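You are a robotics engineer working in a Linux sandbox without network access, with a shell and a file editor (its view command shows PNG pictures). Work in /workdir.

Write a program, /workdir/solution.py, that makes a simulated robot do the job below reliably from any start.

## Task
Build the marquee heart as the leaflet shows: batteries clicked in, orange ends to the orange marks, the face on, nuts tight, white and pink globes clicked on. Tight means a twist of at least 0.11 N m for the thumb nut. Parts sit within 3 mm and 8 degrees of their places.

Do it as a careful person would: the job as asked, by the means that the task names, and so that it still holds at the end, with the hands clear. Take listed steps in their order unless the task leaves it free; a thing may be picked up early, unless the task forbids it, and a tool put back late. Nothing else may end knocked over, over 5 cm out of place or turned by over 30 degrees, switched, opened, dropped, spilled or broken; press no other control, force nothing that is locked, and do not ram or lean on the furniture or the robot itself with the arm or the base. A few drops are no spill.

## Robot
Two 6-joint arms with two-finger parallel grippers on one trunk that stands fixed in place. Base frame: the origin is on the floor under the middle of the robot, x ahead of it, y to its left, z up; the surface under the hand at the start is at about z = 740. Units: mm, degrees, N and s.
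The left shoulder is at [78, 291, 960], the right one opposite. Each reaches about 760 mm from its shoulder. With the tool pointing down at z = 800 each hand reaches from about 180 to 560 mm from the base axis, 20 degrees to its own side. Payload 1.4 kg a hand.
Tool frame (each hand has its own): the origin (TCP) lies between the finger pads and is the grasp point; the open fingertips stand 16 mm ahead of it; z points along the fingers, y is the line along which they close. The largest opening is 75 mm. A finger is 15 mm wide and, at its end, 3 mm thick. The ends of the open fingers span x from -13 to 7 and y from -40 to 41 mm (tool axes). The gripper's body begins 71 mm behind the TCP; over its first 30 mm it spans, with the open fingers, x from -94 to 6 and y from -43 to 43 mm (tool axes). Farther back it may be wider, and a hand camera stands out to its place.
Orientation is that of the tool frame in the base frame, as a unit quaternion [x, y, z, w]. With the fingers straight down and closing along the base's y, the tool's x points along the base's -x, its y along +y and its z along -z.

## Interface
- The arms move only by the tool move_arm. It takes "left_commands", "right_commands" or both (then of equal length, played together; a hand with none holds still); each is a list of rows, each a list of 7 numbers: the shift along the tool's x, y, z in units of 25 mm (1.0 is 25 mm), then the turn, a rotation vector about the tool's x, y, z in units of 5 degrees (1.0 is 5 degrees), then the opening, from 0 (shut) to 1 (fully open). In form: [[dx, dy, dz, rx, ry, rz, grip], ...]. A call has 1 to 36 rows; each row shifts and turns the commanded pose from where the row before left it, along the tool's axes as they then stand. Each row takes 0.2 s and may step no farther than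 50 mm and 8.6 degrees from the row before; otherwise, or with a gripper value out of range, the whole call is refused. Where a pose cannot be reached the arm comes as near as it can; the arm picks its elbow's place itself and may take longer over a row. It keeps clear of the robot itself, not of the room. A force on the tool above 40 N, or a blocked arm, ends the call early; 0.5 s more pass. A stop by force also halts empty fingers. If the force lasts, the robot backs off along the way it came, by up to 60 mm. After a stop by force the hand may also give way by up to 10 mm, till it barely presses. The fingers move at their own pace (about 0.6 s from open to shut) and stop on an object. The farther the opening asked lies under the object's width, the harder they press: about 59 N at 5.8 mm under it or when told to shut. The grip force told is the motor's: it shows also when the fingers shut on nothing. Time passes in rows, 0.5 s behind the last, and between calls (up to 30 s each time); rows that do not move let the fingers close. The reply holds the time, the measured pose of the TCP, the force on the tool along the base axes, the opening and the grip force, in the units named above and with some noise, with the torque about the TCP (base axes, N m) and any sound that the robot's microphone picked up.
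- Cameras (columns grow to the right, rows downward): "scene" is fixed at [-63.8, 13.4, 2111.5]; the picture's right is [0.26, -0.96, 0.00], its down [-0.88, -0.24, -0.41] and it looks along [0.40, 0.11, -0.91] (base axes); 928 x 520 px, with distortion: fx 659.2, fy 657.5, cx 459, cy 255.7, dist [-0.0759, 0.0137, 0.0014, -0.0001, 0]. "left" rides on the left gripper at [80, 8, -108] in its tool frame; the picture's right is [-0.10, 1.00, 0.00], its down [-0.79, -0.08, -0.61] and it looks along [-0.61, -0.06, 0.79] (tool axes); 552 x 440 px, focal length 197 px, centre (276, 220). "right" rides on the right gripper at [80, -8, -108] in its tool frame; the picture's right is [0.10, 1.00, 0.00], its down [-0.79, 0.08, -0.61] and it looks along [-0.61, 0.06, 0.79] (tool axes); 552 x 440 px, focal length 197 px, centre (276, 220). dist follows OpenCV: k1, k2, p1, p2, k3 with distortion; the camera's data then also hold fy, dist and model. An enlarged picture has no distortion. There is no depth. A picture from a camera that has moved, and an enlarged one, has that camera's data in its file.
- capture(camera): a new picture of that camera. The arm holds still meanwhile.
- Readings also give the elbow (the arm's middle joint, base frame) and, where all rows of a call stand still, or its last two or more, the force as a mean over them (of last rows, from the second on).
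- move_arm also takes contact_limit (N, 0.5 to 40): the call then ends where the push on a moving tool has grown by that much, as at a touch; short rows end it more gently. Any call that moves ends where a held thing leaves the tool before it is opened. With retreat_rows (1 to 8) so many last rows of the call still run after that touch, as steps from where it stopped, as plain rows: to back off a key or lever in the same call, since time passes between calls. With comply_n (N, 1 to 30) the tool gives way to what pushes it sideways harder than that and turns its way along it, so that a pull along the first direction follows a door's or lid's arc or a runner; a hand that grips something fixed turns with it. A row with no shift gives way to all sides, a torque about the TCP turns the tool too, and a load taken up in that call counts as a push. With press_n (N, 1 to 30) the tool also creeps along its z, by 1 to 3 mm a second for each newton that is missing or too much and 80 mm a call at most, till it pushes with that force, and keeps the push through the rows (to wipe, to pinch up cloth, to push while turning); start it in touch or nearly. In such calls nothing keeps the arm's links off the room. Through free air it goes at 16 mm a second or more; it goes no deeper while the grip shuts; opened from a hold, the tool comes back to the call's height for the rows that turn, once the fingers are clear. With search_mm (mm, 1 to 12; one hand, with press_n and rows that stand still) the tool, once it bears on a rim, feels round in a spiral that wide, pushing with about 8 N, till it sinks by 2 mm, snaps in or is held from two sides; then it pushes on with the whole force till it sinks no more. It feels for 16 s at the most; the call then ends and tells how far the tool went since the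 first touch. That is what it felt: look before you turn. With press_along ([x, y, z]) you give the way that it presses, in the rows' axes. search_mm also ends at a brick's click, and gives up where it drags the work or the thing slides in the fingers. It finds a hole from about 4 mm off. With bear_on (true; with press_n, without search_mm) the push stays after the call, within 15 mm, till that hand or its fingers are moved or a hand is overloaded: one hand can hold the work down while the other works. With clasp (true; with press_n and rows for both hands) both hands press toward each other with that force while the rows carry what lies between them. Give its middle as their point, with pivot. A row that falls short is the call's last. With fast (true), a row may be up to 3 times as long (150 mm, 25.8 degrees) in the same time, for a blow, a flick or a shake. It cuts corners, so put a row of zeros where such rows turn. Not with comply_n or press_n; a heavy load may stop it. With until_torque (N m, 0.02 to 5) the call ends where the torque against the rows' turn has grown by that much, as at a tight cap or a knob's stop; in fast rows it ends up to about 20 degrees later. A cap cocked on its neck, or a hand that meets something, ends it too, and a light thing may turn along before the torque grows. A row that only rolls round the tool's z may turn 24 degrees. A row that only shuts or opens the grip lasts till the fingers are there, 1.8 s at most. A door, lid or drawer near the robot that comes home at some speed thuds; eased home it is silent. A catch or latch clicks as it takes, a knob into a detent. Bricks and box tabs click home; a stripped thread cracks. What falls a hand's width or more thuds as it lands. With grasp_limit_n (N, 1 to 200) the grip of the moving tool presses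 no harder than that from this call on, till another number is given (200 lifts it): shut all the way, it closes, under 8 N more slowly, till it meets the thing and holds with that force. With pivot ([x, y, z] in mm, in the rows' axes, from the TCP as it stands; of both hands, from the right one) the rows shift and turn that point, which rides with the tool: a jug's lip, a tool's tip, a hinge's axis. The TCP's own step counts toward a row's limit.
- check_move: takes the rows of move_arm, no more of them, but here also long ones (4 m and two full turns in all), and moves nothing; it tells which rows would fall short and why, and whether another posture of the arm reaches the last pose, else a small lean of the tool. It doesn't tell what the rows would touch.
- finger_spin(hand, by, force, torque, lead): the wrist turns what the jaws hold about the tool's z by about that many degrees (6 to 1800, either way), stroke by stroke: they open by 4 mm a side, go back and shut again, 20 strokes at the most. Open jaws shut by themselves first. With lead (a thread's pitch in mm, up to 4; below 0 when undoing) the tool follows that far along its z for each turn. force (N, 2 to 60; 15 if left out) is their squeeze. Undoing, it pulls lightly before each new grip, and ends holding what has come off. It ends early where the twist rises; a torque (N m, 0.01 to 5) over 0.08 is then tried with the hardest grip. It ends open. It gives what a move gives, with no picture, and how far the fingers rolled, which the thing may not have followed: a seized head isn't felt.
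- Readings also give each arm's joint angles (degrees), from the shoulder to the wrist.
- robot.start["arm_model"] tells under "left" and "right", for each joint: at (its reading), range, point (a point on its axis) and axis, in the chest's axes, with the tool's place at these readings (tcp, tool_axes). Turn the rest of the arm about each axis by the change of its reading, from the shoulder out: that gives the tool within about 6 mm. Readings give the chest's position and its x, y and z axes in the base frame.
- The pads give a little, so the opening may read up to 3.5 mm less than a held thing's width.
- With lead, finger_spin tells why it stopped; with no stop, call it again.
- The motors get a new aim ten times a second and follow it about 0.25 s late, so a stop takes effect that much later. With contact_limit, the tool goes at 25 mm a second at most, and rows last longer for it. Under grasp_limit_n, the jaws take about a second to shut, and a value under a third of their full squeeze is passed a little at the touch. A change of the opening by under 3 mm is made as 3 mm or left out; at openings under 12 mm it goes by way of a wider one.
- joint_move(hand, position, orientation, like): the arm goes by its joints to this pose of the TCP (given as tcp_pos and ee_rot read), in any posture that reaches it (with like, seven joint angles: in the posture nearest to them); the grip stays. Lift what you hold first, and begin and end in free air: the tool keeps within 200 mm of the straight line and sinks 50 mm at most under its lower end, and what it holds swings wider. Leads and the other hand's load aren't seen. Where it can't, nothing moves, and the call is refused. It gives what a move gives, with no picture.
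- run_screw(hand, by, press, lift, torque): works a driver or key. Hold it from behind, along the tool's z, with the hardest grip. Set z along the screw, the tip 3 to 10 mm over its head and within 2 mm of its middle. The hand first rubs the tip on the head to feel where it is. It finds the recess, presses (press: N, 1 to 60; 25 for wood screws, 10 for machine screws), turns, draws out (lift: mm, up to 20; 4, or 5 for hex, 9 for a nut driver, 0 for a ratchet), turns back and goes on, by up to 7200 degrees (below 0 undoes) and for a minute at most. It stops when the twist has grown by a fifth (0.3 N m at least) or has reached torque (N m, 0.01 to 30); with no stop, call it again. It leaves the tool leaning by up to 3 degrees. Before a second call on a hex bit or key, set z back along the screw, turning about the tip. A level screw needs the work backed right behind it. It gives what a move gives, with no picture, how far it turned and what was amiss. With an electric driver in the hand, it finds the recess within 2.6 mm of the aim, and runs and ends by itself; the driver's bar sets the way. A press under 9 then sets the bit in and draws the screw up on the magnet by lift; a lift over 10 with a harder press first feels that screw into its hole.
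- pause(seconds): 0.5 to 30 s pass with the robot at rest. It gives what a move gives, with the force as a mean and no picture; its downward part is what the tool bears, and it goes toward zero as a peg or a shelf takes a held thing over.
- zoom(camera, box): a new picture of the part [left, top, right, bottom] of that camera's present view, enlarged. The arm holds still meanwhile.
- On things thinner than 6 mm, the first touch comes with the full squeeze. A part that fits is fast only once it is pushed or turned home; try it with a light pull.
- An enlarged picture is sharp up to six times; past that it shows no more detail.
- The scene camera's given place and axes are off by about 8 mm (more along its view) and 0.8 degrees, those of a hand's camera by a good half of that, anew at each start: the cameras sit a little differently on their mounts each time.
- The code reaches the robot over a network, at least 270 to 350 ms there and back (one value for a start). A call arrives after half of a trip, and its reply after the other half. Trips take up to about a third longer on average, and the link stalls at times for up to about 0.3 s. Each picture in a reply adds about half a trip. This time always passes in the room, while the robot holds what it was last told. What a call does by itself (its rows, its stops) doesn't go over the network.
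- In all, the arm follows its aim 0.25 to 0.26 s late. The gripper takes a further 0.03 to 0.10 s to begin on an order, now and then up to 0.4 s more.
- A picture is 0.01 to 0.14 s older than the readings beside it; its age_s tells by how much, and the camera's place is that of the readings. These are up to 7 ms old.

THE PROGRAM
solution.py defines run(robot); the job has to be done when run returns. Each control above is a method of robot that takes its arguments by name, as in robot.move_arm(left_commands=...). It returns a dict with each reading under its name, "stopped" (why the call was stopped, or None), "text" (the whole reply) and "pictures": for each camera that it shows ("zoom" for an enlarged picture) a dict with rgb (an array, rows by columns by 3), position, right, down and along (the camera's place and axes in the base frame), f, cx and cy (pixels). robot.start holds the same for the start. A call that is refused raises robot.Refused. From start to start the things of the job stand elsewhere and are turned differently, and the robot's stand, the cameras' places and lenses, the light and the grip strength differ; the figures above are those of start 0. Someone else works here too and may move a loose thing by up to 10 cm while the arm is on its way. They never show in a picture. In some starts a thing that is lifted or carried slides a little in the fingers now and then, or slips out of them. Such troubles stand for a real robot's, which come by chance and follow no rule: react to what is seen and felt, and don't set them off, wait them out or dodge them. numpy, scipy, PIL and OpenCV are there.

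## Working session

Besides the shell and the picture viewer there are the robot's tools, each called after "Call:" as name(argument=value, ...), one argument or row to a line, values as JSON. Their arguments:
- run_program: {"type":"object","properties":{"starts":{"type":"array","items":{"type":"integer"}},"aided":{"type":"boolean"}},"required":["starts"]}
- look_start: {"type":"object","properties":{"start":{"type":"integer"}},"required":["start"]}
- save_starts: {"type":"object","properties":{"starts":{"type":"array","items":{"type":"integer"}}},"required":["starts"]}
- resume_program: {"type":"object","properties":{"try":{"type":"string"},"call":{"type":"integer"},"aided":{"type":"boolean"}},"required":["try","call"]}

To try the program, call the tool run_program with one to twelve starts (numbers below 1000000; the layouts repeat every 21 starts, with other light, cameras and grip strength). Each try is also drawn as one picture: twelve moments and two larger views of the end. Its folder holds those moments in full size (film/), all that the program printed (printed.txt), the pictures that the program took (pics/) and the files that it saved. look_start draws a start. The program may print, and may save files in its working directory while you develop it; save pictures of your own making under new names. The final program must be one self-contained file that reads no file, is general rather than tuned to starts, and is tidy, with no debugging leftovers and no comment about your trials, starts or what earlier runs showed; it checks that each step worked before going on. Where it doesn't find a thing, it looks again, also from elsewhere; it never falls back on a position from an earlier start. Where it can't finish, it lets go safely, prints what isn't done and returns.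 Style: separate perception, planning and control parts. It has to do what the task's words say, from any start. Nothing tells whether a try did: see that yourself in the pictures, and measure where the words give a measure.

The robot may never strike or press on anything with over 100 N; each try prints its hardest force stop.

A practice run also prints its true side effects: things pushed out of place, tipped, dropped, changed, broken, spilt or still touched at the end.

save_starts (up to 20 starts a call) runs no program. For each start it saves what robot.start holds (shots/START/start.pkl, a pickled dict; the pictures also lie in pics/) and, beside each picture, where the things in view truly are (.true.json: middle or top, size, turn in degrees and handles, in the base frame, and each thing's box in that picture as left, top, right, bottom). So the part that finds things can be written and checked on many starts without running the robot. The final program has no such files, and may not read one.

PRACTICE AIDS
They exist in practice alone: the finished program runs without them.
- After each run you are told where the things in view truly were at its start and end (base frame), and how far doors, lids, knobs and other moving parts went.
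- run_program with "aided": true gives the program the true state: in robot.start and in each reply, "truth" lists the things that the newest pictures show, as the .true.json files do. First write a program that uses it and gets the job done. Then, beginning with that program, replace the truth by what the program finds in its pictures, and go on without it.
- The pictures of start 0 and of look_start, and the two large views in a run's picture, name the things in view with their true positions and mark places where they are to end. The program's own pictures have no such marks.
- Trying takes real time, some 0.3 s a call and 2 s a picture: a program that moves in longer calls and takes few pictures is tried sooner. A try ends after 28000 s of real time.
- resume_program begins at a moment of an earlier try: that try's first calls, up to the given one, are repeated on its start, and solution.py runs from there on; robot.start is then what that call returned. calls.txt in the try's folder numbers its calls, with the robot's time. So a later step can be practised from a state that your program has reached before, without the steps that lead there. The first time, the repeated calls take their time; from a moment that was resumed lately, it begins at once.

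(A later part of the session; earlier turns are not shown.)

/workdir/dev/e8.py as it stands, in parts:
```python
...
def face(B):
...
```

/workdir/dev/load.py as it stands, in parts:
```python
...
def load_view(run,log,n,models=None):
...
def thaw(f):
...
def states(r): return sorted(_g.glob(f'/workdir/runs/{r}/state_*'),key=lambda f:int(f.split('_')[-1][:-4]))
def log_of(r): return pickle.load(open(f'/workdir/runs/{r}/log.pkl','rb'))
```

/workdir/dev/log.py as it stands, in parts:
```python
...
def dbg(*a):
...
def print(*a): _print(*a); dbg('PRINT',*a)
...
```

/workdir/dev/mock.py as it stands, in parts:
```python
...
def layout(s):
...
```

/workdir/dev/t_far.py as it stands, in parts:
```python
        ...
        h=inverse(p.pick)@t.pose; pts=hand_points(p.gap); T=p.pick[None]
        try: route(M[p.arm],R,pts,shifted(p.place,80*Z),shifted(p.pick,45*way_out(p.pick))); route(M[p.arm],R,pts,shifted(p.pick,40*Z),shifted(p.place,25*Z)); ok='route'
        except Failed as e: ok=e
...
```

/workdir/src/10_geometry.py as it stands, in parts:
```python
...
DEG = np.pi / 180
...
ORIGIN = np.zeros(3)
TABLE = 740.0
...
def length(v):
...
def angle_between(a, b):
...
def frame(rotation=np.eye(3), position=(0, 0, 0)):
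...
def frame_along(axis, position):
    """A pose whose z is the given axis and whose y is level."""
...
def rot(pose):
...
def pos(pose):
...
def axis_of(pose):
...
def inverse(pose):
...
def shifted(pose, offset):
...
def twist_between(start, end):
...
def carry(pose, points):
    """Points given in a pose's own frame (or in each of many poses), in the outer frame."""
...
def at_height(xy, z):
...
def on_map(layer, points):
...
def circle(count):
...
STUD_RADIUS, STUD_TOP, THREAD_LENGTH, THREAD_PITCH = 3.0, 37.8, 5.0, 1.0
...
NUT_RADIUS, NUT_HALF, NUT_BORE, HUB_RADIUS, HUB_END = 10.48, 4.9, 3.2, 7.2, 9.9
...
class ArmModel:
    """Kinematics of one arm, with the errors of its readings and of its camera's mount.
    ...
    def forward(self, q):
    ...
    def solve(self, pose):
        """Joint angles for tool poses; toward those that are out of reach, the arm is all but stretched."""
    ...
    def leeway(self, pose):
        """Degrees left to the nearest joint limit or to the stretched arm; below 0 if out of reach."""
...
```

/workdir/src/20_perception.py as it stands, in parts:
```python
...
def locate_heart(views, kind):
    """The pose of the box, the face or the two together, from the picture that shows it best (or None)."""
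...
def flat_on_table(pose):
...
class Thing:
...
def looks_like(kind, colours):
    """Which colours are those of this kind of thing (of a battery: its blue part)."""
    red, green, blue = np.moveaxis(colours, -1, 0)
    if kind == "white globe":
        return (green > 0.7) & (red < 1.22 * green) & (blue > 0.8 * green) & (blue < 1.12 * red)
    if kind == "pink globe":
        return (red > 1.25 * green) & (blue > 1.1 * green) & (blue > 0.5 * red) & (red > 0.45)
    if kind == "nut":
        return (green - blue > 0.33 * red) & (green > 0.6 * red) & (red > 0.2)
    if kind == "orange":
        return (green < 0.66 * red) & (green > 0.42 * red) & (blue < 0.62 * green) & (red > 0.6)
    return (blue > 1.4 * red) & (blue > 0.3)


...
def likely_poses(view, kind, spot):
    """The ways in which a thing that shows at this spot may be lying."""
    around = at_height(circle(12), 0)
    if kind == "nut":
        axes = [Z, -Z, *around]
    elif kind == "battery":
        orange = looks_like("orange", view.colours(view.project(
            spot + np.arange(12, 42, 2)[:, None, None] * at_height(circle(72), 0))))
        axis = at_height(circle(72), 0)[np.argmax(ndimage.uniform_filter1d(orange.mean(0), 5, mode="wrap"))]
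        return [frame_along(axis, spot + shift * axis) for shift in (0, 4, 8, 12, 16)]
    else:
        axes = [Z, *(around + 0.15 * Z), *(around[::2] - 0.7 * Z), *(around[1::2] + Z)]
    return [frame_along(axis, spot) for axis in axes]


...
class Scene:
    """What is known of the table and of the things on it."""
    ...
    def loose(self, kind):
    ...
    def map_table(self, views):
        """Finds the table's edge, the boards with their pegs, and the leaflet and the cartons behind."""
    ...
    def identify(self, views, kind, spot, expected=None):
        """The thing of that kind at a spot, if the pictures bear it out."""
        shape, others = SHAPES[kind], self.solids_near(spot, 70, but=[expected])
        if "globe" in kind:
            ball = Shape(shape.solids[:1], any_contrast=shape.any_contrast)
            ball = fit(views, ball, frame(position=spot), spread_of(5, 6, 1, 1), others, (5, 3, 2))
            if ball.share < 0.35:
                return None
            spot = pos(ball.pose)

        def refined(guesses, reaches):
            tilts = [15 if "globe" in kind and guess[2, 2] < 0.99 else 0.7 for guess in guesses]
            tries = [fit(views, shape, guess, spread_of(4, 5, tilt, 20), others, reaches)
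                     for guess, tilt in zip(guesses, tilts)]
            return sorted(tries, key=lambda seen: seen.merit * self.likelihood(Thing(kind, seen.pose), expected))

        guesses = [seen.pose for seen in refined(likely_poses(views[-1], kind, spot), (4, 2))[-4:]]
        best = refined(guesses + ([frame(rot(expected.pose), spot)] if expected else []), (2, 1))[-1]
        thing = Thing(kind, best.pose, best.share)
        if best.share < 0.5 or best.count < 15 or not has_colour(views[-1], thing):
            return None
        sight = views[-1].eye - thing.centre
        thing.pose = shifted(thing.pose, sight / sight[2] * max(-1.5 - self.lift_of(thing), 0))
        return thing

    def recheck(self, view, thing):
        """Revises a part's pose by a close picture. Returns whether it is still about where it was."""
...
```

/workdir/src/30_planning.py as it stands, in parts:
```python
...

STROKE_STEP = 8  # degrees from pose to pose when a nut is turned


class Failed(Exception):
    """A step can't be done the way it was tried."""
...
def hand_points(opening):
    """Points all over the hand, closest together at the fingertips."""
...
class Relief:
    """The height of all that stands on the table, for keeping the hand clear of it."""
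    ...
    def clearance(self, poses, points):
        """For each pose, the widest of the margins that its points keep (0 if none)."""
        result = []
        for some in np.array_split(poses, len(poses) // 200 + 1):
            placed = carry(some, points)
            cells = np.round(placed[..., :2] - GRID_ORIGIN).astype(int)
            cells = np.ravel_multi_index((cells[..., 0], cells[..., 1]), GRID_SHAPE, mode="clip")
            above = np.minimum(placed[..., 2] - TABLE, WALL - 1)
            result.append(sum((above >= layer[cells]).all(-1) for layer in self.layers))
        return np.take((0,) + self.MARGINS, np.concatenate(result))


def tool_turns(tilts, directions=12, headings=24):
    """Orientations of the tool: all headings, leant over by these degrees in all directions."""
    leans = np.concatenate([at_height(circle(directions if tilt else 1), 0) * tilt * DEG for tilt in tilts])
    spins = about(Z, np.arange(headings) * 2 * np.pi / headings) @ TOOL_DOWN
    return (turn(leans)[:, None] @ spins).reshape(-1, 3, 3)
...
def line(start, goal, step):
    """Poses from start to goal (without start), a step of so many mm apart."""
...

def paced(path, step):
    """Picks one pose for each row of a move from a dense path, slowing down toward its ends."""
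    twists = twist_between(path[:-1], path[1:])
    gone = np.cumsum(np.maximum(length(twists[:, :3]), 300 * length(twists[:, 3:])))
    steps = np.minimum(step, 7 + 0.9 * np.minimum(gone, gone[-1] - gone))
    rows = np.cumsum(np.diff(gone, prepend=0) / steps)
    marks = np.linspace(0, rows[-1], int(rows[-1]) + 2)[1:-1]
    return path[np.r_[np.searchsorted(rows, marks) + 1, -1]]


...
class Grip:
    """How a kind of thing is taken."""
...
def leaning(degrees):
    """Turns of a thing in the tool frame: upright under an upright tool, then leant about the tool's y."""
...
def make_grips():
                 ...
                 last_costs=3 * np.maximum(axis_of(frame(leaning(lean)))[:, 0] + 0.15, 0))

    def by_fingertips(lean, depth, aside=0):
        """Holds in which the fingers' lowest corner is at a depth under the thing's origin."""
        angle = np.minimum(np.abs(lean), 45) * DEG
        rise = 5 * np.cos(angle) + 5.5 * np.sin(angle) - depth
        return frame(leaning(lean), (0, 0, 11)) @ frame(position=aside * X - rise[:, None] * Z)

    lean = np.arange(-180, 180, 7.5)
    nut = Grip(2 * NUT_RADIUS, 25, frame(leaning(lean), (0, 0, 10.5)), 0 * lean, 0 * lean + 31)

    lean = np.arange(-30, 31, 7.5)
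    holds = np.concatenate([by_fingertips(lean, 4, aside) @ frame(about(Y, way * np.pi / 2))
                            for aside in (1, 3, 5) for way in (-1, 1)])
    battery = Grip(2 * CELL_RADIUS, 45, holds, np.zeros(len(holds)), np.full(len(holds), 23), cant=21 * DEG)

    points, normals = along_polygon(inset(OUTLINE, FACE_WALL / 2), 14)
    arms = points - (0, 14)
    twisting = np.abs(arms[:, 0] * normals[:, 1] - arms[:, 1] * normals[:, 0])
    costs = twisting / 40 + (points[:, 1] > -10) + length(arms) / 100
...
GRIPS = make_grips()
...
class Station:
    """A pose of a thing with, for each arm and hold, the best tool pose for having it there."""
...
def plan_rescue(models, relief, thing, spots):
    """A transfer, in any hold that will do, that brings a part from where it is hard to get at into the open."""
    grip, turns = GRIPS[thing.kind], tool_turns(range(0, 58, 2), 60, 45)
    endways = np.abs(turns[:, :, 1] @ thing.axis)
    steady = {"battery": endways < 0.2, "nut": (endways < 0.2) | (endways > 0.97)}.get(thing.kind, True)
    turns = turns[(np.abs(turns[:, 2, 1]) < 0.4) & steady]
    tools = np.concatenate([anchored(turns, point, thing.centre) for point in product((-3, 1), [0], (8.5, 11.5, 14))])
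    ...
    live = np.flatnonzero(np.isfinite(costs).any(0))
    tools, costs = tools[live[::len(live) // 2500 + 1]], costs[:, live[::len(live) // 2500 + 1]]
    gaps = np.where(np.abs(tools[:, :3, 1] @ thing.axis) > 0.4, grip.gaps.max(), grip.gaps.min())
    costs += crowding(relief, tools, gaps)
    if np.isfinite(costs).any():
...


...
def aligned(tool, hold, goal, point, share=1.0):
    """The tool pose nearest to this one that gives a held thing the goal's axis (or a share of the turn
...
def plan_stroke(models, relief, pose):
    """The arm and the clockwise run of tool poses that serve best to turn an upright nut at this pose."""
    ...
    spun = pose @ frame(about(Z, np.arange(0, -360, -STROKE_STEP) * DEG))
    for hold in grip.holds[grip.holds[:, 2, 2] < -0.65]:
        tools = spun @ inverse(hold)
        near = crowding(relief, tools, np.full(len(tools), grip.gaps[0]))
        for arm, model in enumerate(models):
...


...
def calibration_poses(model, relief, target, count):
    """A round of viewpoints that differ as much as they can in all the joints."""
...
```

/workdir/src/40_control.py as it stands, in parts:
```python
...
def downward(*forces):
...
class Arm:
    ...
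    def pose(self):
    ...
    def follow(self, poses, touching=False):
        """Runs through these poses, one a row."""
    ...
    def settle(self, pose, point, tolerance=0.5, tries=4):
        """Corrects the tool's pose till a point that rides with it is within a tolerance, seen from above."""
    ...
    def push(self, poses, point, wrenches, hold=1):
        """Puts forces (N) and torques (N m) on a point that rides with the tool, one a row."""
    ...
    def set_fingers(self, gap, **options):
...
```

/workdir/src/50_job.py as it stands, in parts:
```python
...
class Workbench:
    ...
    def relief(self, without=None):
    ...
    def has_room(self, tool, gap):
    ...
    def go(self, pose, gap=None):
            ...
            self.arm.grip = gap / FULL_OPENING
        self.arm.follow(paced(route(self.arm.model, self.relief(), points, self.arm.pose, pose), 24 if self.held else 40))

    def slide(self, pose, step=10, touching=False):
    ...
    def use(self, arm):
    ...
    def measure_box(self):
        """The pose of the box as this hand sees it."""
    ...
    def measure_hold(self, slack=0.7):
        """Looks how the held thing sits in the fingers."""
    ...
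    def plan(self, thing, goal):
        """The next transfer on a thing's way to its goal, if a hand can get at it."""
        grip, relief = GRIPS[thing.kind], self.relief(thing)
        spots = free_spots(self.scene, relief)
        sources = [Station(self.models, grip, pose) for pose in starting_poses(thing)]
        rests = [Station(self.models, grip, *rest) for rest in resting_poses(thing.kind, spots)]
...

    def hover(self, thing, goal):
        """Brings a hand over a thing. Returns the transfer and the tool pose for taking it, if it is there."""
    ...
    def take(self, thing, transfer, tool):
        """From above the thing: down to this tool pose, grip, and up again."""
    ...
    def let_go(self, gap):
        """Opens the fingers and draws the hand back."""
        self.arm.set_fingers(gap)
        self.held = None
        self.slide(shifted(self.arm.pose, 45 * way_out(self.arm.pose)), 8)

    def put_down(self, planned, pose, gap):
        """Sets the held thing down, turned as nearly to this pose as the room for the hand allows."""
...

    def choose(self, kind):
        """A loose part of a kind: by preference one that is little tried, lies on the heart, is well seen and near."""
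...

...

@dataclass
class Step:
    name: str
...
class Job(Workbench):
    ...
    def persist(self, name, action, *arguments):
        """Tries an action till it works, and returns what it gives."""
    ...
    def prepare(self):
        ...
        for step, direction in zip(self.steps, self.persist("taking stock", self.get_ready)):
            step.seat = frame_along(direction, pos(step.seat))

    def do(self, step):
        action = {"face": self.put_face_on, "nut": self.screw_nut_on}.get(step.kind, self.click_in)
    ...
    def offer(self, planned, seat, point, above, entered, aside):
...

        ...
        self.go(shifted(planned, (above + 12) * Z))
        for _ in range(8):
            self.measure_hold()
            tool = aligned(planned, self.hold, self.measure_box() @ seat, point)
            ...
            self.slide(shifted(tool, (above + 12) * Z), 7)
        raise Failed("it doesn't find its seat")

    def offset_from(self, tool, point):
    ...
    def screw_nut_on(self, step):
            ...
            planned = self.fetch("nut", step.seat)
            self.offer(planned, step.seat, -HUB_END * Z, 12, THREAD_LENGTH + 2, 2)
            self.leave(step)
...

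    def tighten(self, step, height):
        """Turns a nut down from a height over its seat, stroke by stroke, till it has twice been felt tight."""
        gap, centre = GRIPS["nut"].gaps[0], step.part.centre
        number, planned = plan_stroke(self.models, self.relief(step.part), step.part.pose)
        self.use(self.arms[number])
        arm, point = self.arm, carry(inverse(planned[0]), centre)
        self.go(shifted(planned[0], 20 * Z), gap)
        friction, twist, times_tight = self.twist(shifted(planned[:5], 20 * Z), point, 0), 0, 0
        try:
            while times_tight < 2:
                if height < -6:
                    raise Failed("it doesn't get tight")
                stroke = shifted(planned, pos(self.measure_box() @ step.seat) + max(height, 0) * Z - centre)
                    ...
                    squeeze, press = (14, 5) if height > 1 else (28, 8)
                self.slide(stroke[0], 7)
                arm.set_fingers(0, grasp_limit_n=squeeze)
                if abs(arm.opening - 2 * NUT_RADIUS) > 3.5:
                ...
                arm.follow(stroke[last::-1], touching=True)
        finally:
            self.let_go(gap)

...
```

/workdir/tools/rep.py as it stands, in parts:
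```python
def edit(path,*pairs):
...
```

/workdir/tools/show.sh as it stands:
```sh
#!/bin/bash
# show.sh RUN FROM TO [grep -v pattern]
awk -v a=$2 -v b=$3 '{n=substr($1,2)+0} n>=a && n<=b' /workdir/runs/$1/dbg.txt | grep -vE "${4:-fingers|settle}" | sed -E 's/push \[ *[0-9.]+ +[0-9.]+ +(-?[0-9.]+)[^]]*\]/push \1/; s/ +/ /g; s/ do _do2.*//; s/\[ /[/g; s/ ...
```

```bash
cd /workdir && python - <<'E'
import sys; sys.path.insert(0,'/workdir/tools'); from rep import *
edit(PL,'''        return np.take((0,) + self.MARGINS, np.concatenate(result))
''','''        return np.take((0,) + self.MARGINS, np.concatenate(result))

    def headroom(self, poses, points):
        """For each pose, how high its points are over whatever is under or just beside them."""
        placed = carry(poses, points)
        return (placed[..., 2] - TABLE - on_map(self.layers[4], placed)).min(-1) + self.MARGINS[4]
''',
('def paced(','@dataclass\nclass Grip'),'''def progress(path):
    """How far along a path each of its poses is, in mm or their like in turning."""
    twists = twist_between(path[:-1], path[1:])
    return np.r_[0, np.cumsum(np.maximum(length(twists[:, :3]), 300 * length(twists[:, 3:])))]


def paced(path, limits):
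    """Picks one pose for each row of a move from a dense path, within limits (mm a row) and slowly at its ends."""
    gone = progress(path)
    steps = (limits + 0.3 * np.abs(gone[:, None] - gone)).min(1)
    steps = np.minimum(steps, 7 + 0.9 * np.minimum(gone, gone[-1] - gone))
    rows = np.cumsum(np.diff(gone, prepend=0) / steps)
    marks = np.linspace(0, rows[-1], int(rows[-1]) + 2)[1:-1]
    return path[np.r_[np.searchsorted(rows, marks), -1]]


def direct_route(model, relief, points, start, goal):
    """A dense path of the tool, if there is one: up as far as needed, across in an arch, and down."""
    ends = model.solve(np.array([start, goal]))
    shares = np.linspace(0, 1, 3 + int(np.abs(ends[1] - ends[0]).sum() / (1.5 * DEG)))[:, None]
    swung = model.forward(ends[0] + shares * (ends[1] - ends[0]))
    straight = frame(rot(swung), pos(start) + shares * (pos(goal) - pos(start)))
    bowed = shifted(straight, 90 * np.sin(np.pi * shares) * X)
    least_leeway = min(model.leeway(start) - 1, model.leeway(goal) - 1, 0)
    demands = ((12, 20, slice(None)), (3, 20, slice(None)), (1, 140, slice(6, -4)))  # margin, height, where
    for (margin, lowest, where), across in product(demands, (straight, swung, bowed)):
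        gone = progress(across)
        for height in range(lowest, 270, 8):
            raised = frame(rot(across), np.maximum(pos(across), (-np.inf, -np.inf, TABLE + height)))
            if (relief.clearance(raised, points)[where] >= margin).all():
                for rise in (45, 30, 15, 0):
                    arch = shifted(raised, np.minimum(gone, gone[-1] - gone).clip(max=rise)[:, None] * Z)
                    path = np.concatenate([[start], line(start, arch[0], 3), arch, line(arch[-1], goal, 3)])
                    if model.leeway(path).min() >= least_leeway:
                        return path
    return None


def route(model, relief, points, start, goal, fastest):
    """Poses from start to goal, one a row. The hand sags as it hurries, so it goes slowly where it flies low."""
    home = model.forward(model.home)
    for stops in ((start, goal), (start, home, goal)):
        legs = [direct_route(model, relief, points, *ends) for ends in zip(stops, stops[1:])]
        if all(leg is not None for leg in legs):
            return np.concatenate([paced(leg, (0.6 * relief.headroom(leg, points)).clip(9, fastest)) for leg in legs])
    raise Failed("there is no free way")


''',
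('''    lean = np.arange(-180, 180, 7.5)''','''    lean = np.arange(-30'''),'''    lean, toward_hub = np.array(list(product(np.arange(-180, 180, 7.5), (0, 4.5)))).T
    holds = frame(leaning(lean), (0, 0, 10.5)) @ frame(position=toward_hub[:, None] * Z)
    nut = Grip(2 * NUT_RADIUS, 25, holds, toward_hub / 2, np.full(len(holds), 31), last_costs=toward_hub)

''',
'''    for hold in grip.holds[grip.holds[:, 2, 2] < -0.65]:''','''    for hold in grip.holds[(grip.holds[:, 2, 2] < -0.65) & (grip.costs == 0)]:''',
'''np.full(len(tools), grip.gaps[0]))''','''np.full(len(tools), STROKE_GAP))''',
'''STROKE_STEP = 8  # degrees from pose to pose when a nut is turned
''','''STROKE_STEP, STROKE_GAP = 8, 34  # when a nut is turned: degrees from pose to pose, the opening on the way back
''',
'''    tools, costs = tools[live[::len(live) // 2500 + 1]], costs[:, live[::len(live) // 2500 + 1]]
''','''    live = np.random.default_rng(0).permutation(live)[:5000]
    tools, costs = tools[live], costs[:, live]
''')
edit(PE,'''    if kind == "nut":
        axes = [Z, -Z, *around]
    elif kind == "battery":
''','''    if kind == "nut":
        return [frame_along(axis, spot + shift * axis) for axis in (Z, -Z, *around) for shift in (0, 3.5)]
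    if kind == "battery":
''','''    else:
        axes = [Z, *(around + 0.15 * Z), *(around[::2] - 0.7 * Z), *(around[1::2] + Z)]
''','''    axes = [Z, *(around + 0.15 * Z), *(around[::2] - 0.7 * Z), *(around[1::2] + Z)]
''',
'''        best = refined(guesses + ([frame(rot(expected.pose), spot)] if expected else []), (2, 1))[-1]
''','''        if expected:
            guesses += [frame(rot(expected.pose), spot + shift) for shift in (ORIGIN, *at_height(3 * circle(6), 0))]
        best = refined(guesses, (2, 1))[-1]
''')
edit(J,'''        self.arm.follow(paced(route(self.arm.model, self.relief(), points, self.arm.pose, pose), 24 if self.held else 40))''',
'''        self.arm.follow(route(self.arm.model, self.relief(), points, self.arm.pose, pose, 28 if self.held else 40))''',
'''        """The next transfer on a thing's way to its goal, if a hand can get at it."""''',
'''        """The next transfer on a thing's way to its goal (with none: into the open), if a hand can get at it."""''',
'''        sources = [Station(self.models, grip, pose) for''','''        if goal is None:
            return plan_rescue(self.models, relief, thing, spots)
        sources = [Station(self.models, grip, pose) for''',
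'''    def choose(self, kind):''','''    def bring_near(self):
        """Brings in the parts that lie at the very end of the arms' reach, before the heart is in the way."""
        for thing in list(self.scene.parts):
            if thing.tries < 2 and min(length((thing.centre - pos(model.base))[:2]) for model in self.models) > 675:
                thing.tries += 1
                found = self.hover(thing, None)
                if found:
                    transfer, tool = found
                    self.take(thing, transfer, tool)
                    self.put_down(transfer.place, transfer.target, transfer.gap)

    def choose(self, kind):''',
'''            step.seat = frame_along(direction, pos(step.seat))
''','''            step.seat = frame_along(direction, pos(step.seat))
        self.persist("bringing far parts near", self.bring_near)
''',
('''        gap, centre = GRIPS["nut"].gaps[0]''','''        try:
            while times'''),'''        number, planned = plan_stroke(self.models, self.relief(step.part), step.part.pose)
        self.use(self.arms[number])
        arm, centre = self.arm, step.part.centre
        point = carry(inverse(planned[0]), centre)
        self.go(shifted(planned[0], 22 * Z), STROKE_GAP)
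        friction, twist, times_tight = self.twist(shifted(planned[:5], 22 * Z), point, 0), 0, 0
        arm.follow(shifted(planned[4::-1], 22 * Z))
        arm.settle(shifted(planned[0], 18 * Z), point, 1.5, 3)
''',
'''                arm.set_fingers(gap)
                arm.follow(stroke''','''                arm.set_fingers(STROKE_GAP)
                arm.follow(stroke''',
'''        finally:
            self.let_go(gap)''','''        finally:
            self.let_go(STROKE_GAP)''',
'''                self.slide(stroke[0], 7)
''','''                self.slide(stroke[0], 4, touching=True)
''')
E
sed -i 's/shifted(p.pick,45\*way_out(p.pick)));/shifted(p.pick,45*way_out(p.pick)),40);/; s/shifted(p.place,25\*Z));/shifted(p.place,25*Z),40);/' dev/t_far.py
cat > dev/t_route.py <<'E'
exec(open('/workdir/dev/mock.py').read())
for s in map(int,sys.argv[1:]):
    S,M,st=layout(s); R=Relief(S.ground,S.box.bulk+S.face.bulk); P=hand_points(75); out=[]; t0=time.time()
    for m,t,n in ((M[1],S.box,8),(M[0],S.box,8),(M[0],S.face,3)):
      for k in range(2):
        T=[m.forward(m.home),*calibration_poses(m,R,t.centre+k*9,n),m.forward(m.home)]
        for a,b in zip(T,T[1:]):
            try: p=route(m,R,P,a,b,40); out.append(str(len(p))+'h'*(direct_route(m,R,P,a,b) is None))
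            except Failed: out.append('!!')
    print(s,*[o for o in out if not o.isdigit()],'mean',np.mean([int(o) for o in out if o.isdigit()]).round(),f'{time.time()-t0:.0f}s',flush=True)
E
export OMP_NUM_THREADS=1; (timeout 560 python dev/t_route.py 6 0 1 2 3 4 5 7 8 9 > /tmp/p1.txt 2>&1 &  timeout 560 python dev/t_route.py 10 11 12 13 14 15 16 17 18 19 20 > /tmp/p2.txt 2>&1; wait); cat /tmp/p1.txt /tmp/p2.txt | tr '\n' ';'
```

```text
6 mean 17.0 4s;0 mean 18.0 4s;1 mean 18.0 3s;2 mean 16.0 3s;3 mean 16.0 2s;4 mean 18.0 3s;5 mean 18.0 5s;7 mean 17.0 4s;8 mean 18.0 4s;9 mean 19.0 4s;10 mean 17.0 4s;11 mean 16.0 4s;12 mean 16.0 3s;13 mean 16.0 3s;14 mean 17.0 4s;15 mean 19.0 6s;16 mean 17.0 3s;17 mean 15.0 2s;18 mean 18.0 4s;19 mean 17.0 5s;20 mean 18.0 4s;
```

```bash
cd /workdir && cat > /tmp/a.py <<'E'
exec(open('/workdir/dev/load.py').read())
r='021_start216'; L=log_of(r); M={h:ArmModel(h,L[0]['reply']) for h in('left','right')}
V=[load_view(r,L,n,M) for n in [n for n,e in enumerate(L) if 'view' in e][:24]]; V=V[::2]+V[1::2]
S=Scene(); S.box,S.face=(Thing(k,flat_on_table(locate_heart(V,k))) for k in('box','face')); S.map_table(V); print(S.box.centre)
R=Relief(S.ground,S.box.bulk+S.face.bulk); P=hand_points(75); m=M['right']
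T=calibration_poses(m,R,S.box.centre,8)
for a,b in zip(T,T[1:]):
    try: n=len(route(m,R,P,a,b,40))
    except Failed: n='!!'
    print(pos(b).round(),(m.solve(b)/DEG).round(),direct_route(m,R,P,a,b) is None,n)
r='021_start221'; L=log_of(r); j=thaw(states(r)[3]); S=j.scene
for ax in (-X,X,Z):
  t=min(S.loose('nut'),key=lambda t:length(t.centre-(280,-266,751))); t.pose=frame_along(ax,t.centre); t.views={}
  for n in (159,161): t0=time.time(); print(S.recheck(load_view(r,L,n),t),t.centre,t.axis,t.quality,time.time()-t0)
j=thaw(states(r)[-1]); t=j.scene.loose('nut')[0]
for k in range(4):
    p=j.plan(t,j.scene.box.pose@j.steps[5].seat); h=inverse(p.pick)@t.pose; print(p.arm,axis_of(p.pick),pos(h),axis_of(h),axis_of(p.place),axis_of(p.target),p.last); t.pose=p.target
    if p.last: break
E
OMP_NUM_THREADS=1 python /tmp/a.py
```

```text
[347.17 217.39 740.  ]
[345. 165. 852.] [ 49.  45.  83.  29.  19. 113.] False 16
[310. 158. 840.] [ 56.  34. 110.  -4.   3. 102.] False 6
[322. 170. 852.] [ 67.  40.  87.  23.  -3. -84.] False 28
[319.  73. 953.] [  61.    8.  118.   15.   -0. -104.] False 7
[317. 199. 860.] [ 71.  61.  45.  59. -13. -81.] False 7
[291. 218. 850.] [ 70.  61.  44.  64. -28. 112.] True 49
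[380. 158. 842.] [41. 69. 44. 58. 39. 89.] False 11
True [ 275.98 -266.5   752.33] [-1.    0.06  0.01] 1.0 0.17647361755371094
True [ 276.88 -266.1   751.68] [-1.    0.07  0.01] 1.0 0.3994276523590088
True [ 275.94 -266.57  752.44] [-1.    0.06  0.01] 1.0 0.16930699348449707
True [ 276.88 -266.11  751.68] [-1.    0.07  0.01] 1.0 0.3940141201019287
True [ 275.93 -266.58  752.45] [-1.    0.06  0.01] 1.0 0.1836240291595459
True [ 276.89 -266.11  751.68] [-1.    0.07  0.01] 1.0 0.3856978416442871
0 [-0.   -0.73 -0.68] [ 4.16 -0.   12.22] [0.74 0.01 0.68] [-0.19  0.33 -0.92] [-0.5   0.87  0.  ] False
0 [ 0.37 -0.64 -0.68] [-0.   0.  10.5] [ 0.68 -0.   -0.74] [ 0.13 -0.36 -0.92] [0. 0. 1.] False
0 [ 0.  0. -1.] [ 0.   0.  10.5] [ 0.  0. -1.] [ 0.  0. -1.] [0. 0. 1.] True
```

```bash
cd /workdir && cat > tools/offers.py <<'E'
# offers.py BATCH kind : offsets of repeated offers
import sys,re,glob
tot=first=0
for f in sorted(glob.glob(f'/workdir/runs/{sys.argv[1]}_*/dbg.txt')):
    for part in open(f).read().split('===== ')[1:]:
        name=part.split(' call')[0]
        if sys.argv[2] not in name: continue
        o=re.findall(r'\[(\d+)\] offset \[(.*)\]',part)[1::2]; tot+=1; first+=len(o)==1
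        if len(o)>int(sys.argv[3]): print(f.split('/')[-2][-3:],name,o[0][0],*['('+','.join(f'{float(x):.0f}' for x in v.split())+')' for n,v in o])
print(first,'of',tot,'at once')
E
python tools/offers.py 021 nut 1; python tools/offers.py 021 globe 2; python tools/offers.py 021 battery 1; tools/show.sh 021_start227 318 345 'settle|push|offset' | cut -c1-100
```

```text
210 nut 1 181 (-2,-1,4) (0,-2,4) (-2,-1,4)
212 nut 3 480 (-2,1,6) (-2,1,6) (-2,1,7) (-2,2,7) (1,1,8) (1,2,8) (-1,1,7)
213 nut 2 309 (-2,-2,4) (-3,-2,4) (2,1,5) (3,-3,5) (2,-3,3) (4,-2,3) (-0,-0,3)
215 nut 3 454 (1,2,4) (2,-2,3) (0,-1,2)
227 nut 1 164 (-2,1,6) (2,-1,6) (-0,-0,6)
227 nut 2 311 (-2,-2,5) (-2,-1,4) (-2,-2,5) (-3,-3,3) (-4,-4,2) (-4,-4,1) (-3,-4,2) (-2,-3,1) (-2,-1,5) (-1,-1,4)
227 nut 3 589 (-0,2,4) (-0,-2,4)
23 of 32 at once
213 white globe 1 650 (4,1,7) (4,0,7) (4,0,7) (3,0,7) (3,0,6) (4,-0,7) (2,0,6) (3,-1,7) (1,1,1)
215 white globe 1 622 (-3,7,6) (-3,4,6) (-2,4,6) (-2,3,6) (0,1,-0)
89 of 96 at once
22 of 22 at once
[319] hold [0.5 0.3 6.8] ax [-.65 .01 -.76] q1.00 n58 
[320] measure heart [.34 1.16 0.4 .01 .01 .02] q.87 n240
[325] hold [0.7 0.4 6.4] ax [-.63 0. -.78] q.98 n56 
[326] measure heart [-3.82 -5.16 2.18 .48 .31 2.88] q.88 n231
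[331] hold [0.8 0.4 6.2] ax [-.61 -0. -.79] q.98 n53 
[332] measure heart [-4.53 -4.1 2.89 .83 .68 2.08] q.89 n228
[337] hold [0.9 0.4 6.1] ax [-0.6 -0. -0.8] q.93 n54 
[338] measure heart [-4.2 -5.24 3.19 .92 .88 2.11] q.91 n226
[343] hold [0.6 0.4 6.7] ax [-.57 0. -.82] q1.00 n125 
[344] measure heart [-3.06 -2.38 3.05 .74 .65 1.6] q.90 n223
```

```bash
cd /workdir && python - <<'E'
import sys; sys.path.insert(0,'/workdir/tools'); from rep import *
edit(J,('''        for _ in range(8):
            self.measure_hold()''','''        raise Failed("it doesn't find its seat")'''),'''        allowance = np.zeros(3)  # for the way in which the arm keeps missing
        for attempt in range(8):
            self.measure_hold()
            tool = aligned(planned, self.hold, self.measure_box() @ seat, point)
            if angle_between(axis_of(tool), axis_of(planned)) > 10 * DEG and not self.has_room(tool, self.arm.opening + 7):
                raise Failed("it has slid too far in the fingers")
            for _ in range(5):
                self.arm.follow([shifted(tool, allowance + (above + height) * Z) for height in (9, 9, 6, 3, 1, 0)])
                miss = at_height(self.offset_from(tool, point), 0)
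                if length(miss) < 1.3:
                    break
                allowance -= 0.5 * miss
            self.slide(shifted(tool, allowance - 2 * Z), 2, touching=True)
            self.arm.push(shifted(tool, self.offset_from(tool, point)[2] * Z), pos(self.hold), downward(1.5, 3))
            offset = self.offset_from(tool, point)
            if offset[2] < entered and length(offset[:2]) < aside + 2 * attempt:
                return tool
            allowance -= 0.4 * at_height(offset, 0).clip(-3, 3)
            self.slide(shifted(tool, (above + 12) * Z), 7)
''',
'''12, THREAD_LENGTH + 2, 2)''','''12, 9, 3.1)''')
E
for a in 227:"isn't on its seat" 227:"held thing left" 215:"isn't in the fingers" 215:"slid too"; do r=${a%%:*}; n=$(grep -m1 "${a#*:}" runs/021_start$r/dbg.txt | cut -d] -f1 | tr -d '['); tools/show.sh 021_start$r $((n-12)) $((n+9)) 'push|PRINT|FAILED' | cut -c1-135; echo; done
```

```text
[582] hold [1.4 0.5 11.1] ax [.25 0. -.97] q.99 n136 
[585] hold [1.6 0.6 10.7] ax [.26 0. -.97] q.98 n136 
[586] measure heart [-.23 0.2 -.56 .04 -.05 -.17] q1.00 n267
[588] offset [0.1 1.6 4.9]
[589] offset [-0.3 1.6 4.5]
[590] fingers 27.96 -> 28.1 0.2
[592] measure heart [.24 -.01 -.02 -.03 -.13 .06] q1.00 n275

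[1149] hold [-2.7 0.9 14.] ax [-.44 -.09 .89] q.91 n87 true [457.0, -327.0, 773.0] tilt 116 yaw -6.0
[1152] fingers 35.0 -> 34.8 0.0
[1154] refresh white globe True [448. -315.8 754.4] ax [-0.1 -.99 .14] q.88 1 true [454.0, -312.0, 751.0] tilt 73 yaw -1.0
[1154] plan white globe R pick [447.8 -320.2 761.8] ax [.04 0.6 -0.8] place [445.7 -330.3 764.9] ax [.66 .24 -.71] rest az 1
[1154] plan white globe R pick [447.8 -320.2 761.8] ax [.04 0.6 -0.8] place [445.7 -330.3 764.9] ax [.66 .24 -.71] rest az 1
[1156] refresh white globe True [448.2 -316.5 754.1] ax [-.12 -.98 .15] q.86 2 true [454.0, -312.0, 751.0] tilt 73 yaw -1.0
[1160] settle [9.21 1.78 14.25] [1.74 -2.48 -.32]
[1161] STOPPED stopped in row 1 (right hand): the held thing left the tool; the commanded pose is now the measured one
[1162] fingers 0 -> 0.0 40.9
[1163] fingers 35 -> 35.0 0.1
[1166] SEARCH white globe (array([446.48, -309.04, 754.]), 2) [[459.0, -315.0, 757.0]]

[650] fingers 32.16 -> 32.8 0.0
[652] measure heart [-.25 -.07 .15 .01 .12 -.09] q.95 n258
[653] inspect [0.2 0.3 -0.6 -0.4 0.6 -0.6] true [331.0, 51.0, 786.0] tilt 0 yaw 61.0
[653] ===== white globe 2 call 653 t 1299.6
[653] plan white globe R pick [547. -13.1 758.6] ax [0.5 .08 -.86] place [405. -372.3 766.3] ax [.41 .58 -.71] rest az 1
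[656] refresh white globe True [550.2 -12.9 753.4] ax [-.42 -.81 .42] q.95 1 true [564.0, -16.0, 752.0] tilt 75 yaw 8.0
[656] plan white globe R pick [547.9 -17.2 760.4] ax [.23 .41 -.88] place [405.8 -371.8 767.] ax [0.3 .53 -.79] rest az 1
[658] refresh white globe True [552.2 -13.2 752.9] ax [-.42 -.83 .37] q.97 2 true [564.0, -16.0, 752.0] tilt 75 yaw 8.0
[661] settle [-.43 0.4 1.32] [-.06 .08 .05]
[662] fingers 0 -> 30.4 23.1
[663] fingers 0 -> 30.4 23.9
[664] fingers 38.4 -> 38.3 0.2

[807] fingers 35.0 -> 34.9 0.0
[809] refresh white globe True [409.5 -367.6 761.] ax [.01 .01 1.] q.91 1 true [419.0, -370.0, 756.0] tilt 0 yaw -94.0
[809] plan white globe R pick [405.4 -367.5 768.5] ax [.38 -.01 -.93] place [459.8 -20.5 797.9] ax [.38 -.06 -.92] last
[809] plan white globe R pick [405.4 -367.5 768.5] ax [.38 -.01 -.93] place [459.8 -20.5 797.9] ax [.38 -.06 -.92] last
[811] refresh white globe True [408.5 -368.1 760.6] ax [.01 -0. 1.] q.89 2 true [419.0, -370.0, 756.0] tilt 0 yaw -94.0
[813] settle [-.65 -.09 .88] [.01 .29 .05]
[814] fingers 0 -> 23.6 25.9
[816] hold [-2. -0.4 11.9] ax [.24 -.06 -.97] q.98 n66 true [419.0, -370.0, 794.0] tilt 0 yaw -94.0
[818] hold [-2.3 -0.4 12.3] ax [.24 -.06 -.97] q.94 n66 true [477.0, -25.0, 811.0] tilt 1 yaw -102.0
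[819] measure heart [-1.31 -.32 -.64 -.06 .35 -.12] q.99 n162
[820] fingers 0 -> 23.6 26.2
[823] hold [-2.5 -0.3 12.6] ax [.24 -.06 -.97] q.95 n68 true [419.0, -369.0, 780.0] tilt 0 yaw -94.0
[826] fingers 35.0 -> 35.5 0.1
[828] refresh white globe True [430.1 -357.9 751.6] ax [.86 -0. -0.5] q1.00 1 true [438.0, -360.0, 753.0] tilt 120 yaw -63.0
[828] plan white globe R pick [474.4 -245.3 767.6] ax [.01 -.03 -1.] place [399. -428.3 761.1] ax [0. 0. -1.] rest az 0
```

```bash
cd /workdir && ls && wc -l src/*
```

```text
dev
pics
runs
shots
solution.py
src
start0
tools
   338 src/10_geometry.py
   665 src/20_perception.py
   412 src/30_planning.py
   140 src/40_control.py
   557 src/50_job.py
  2112 total
```

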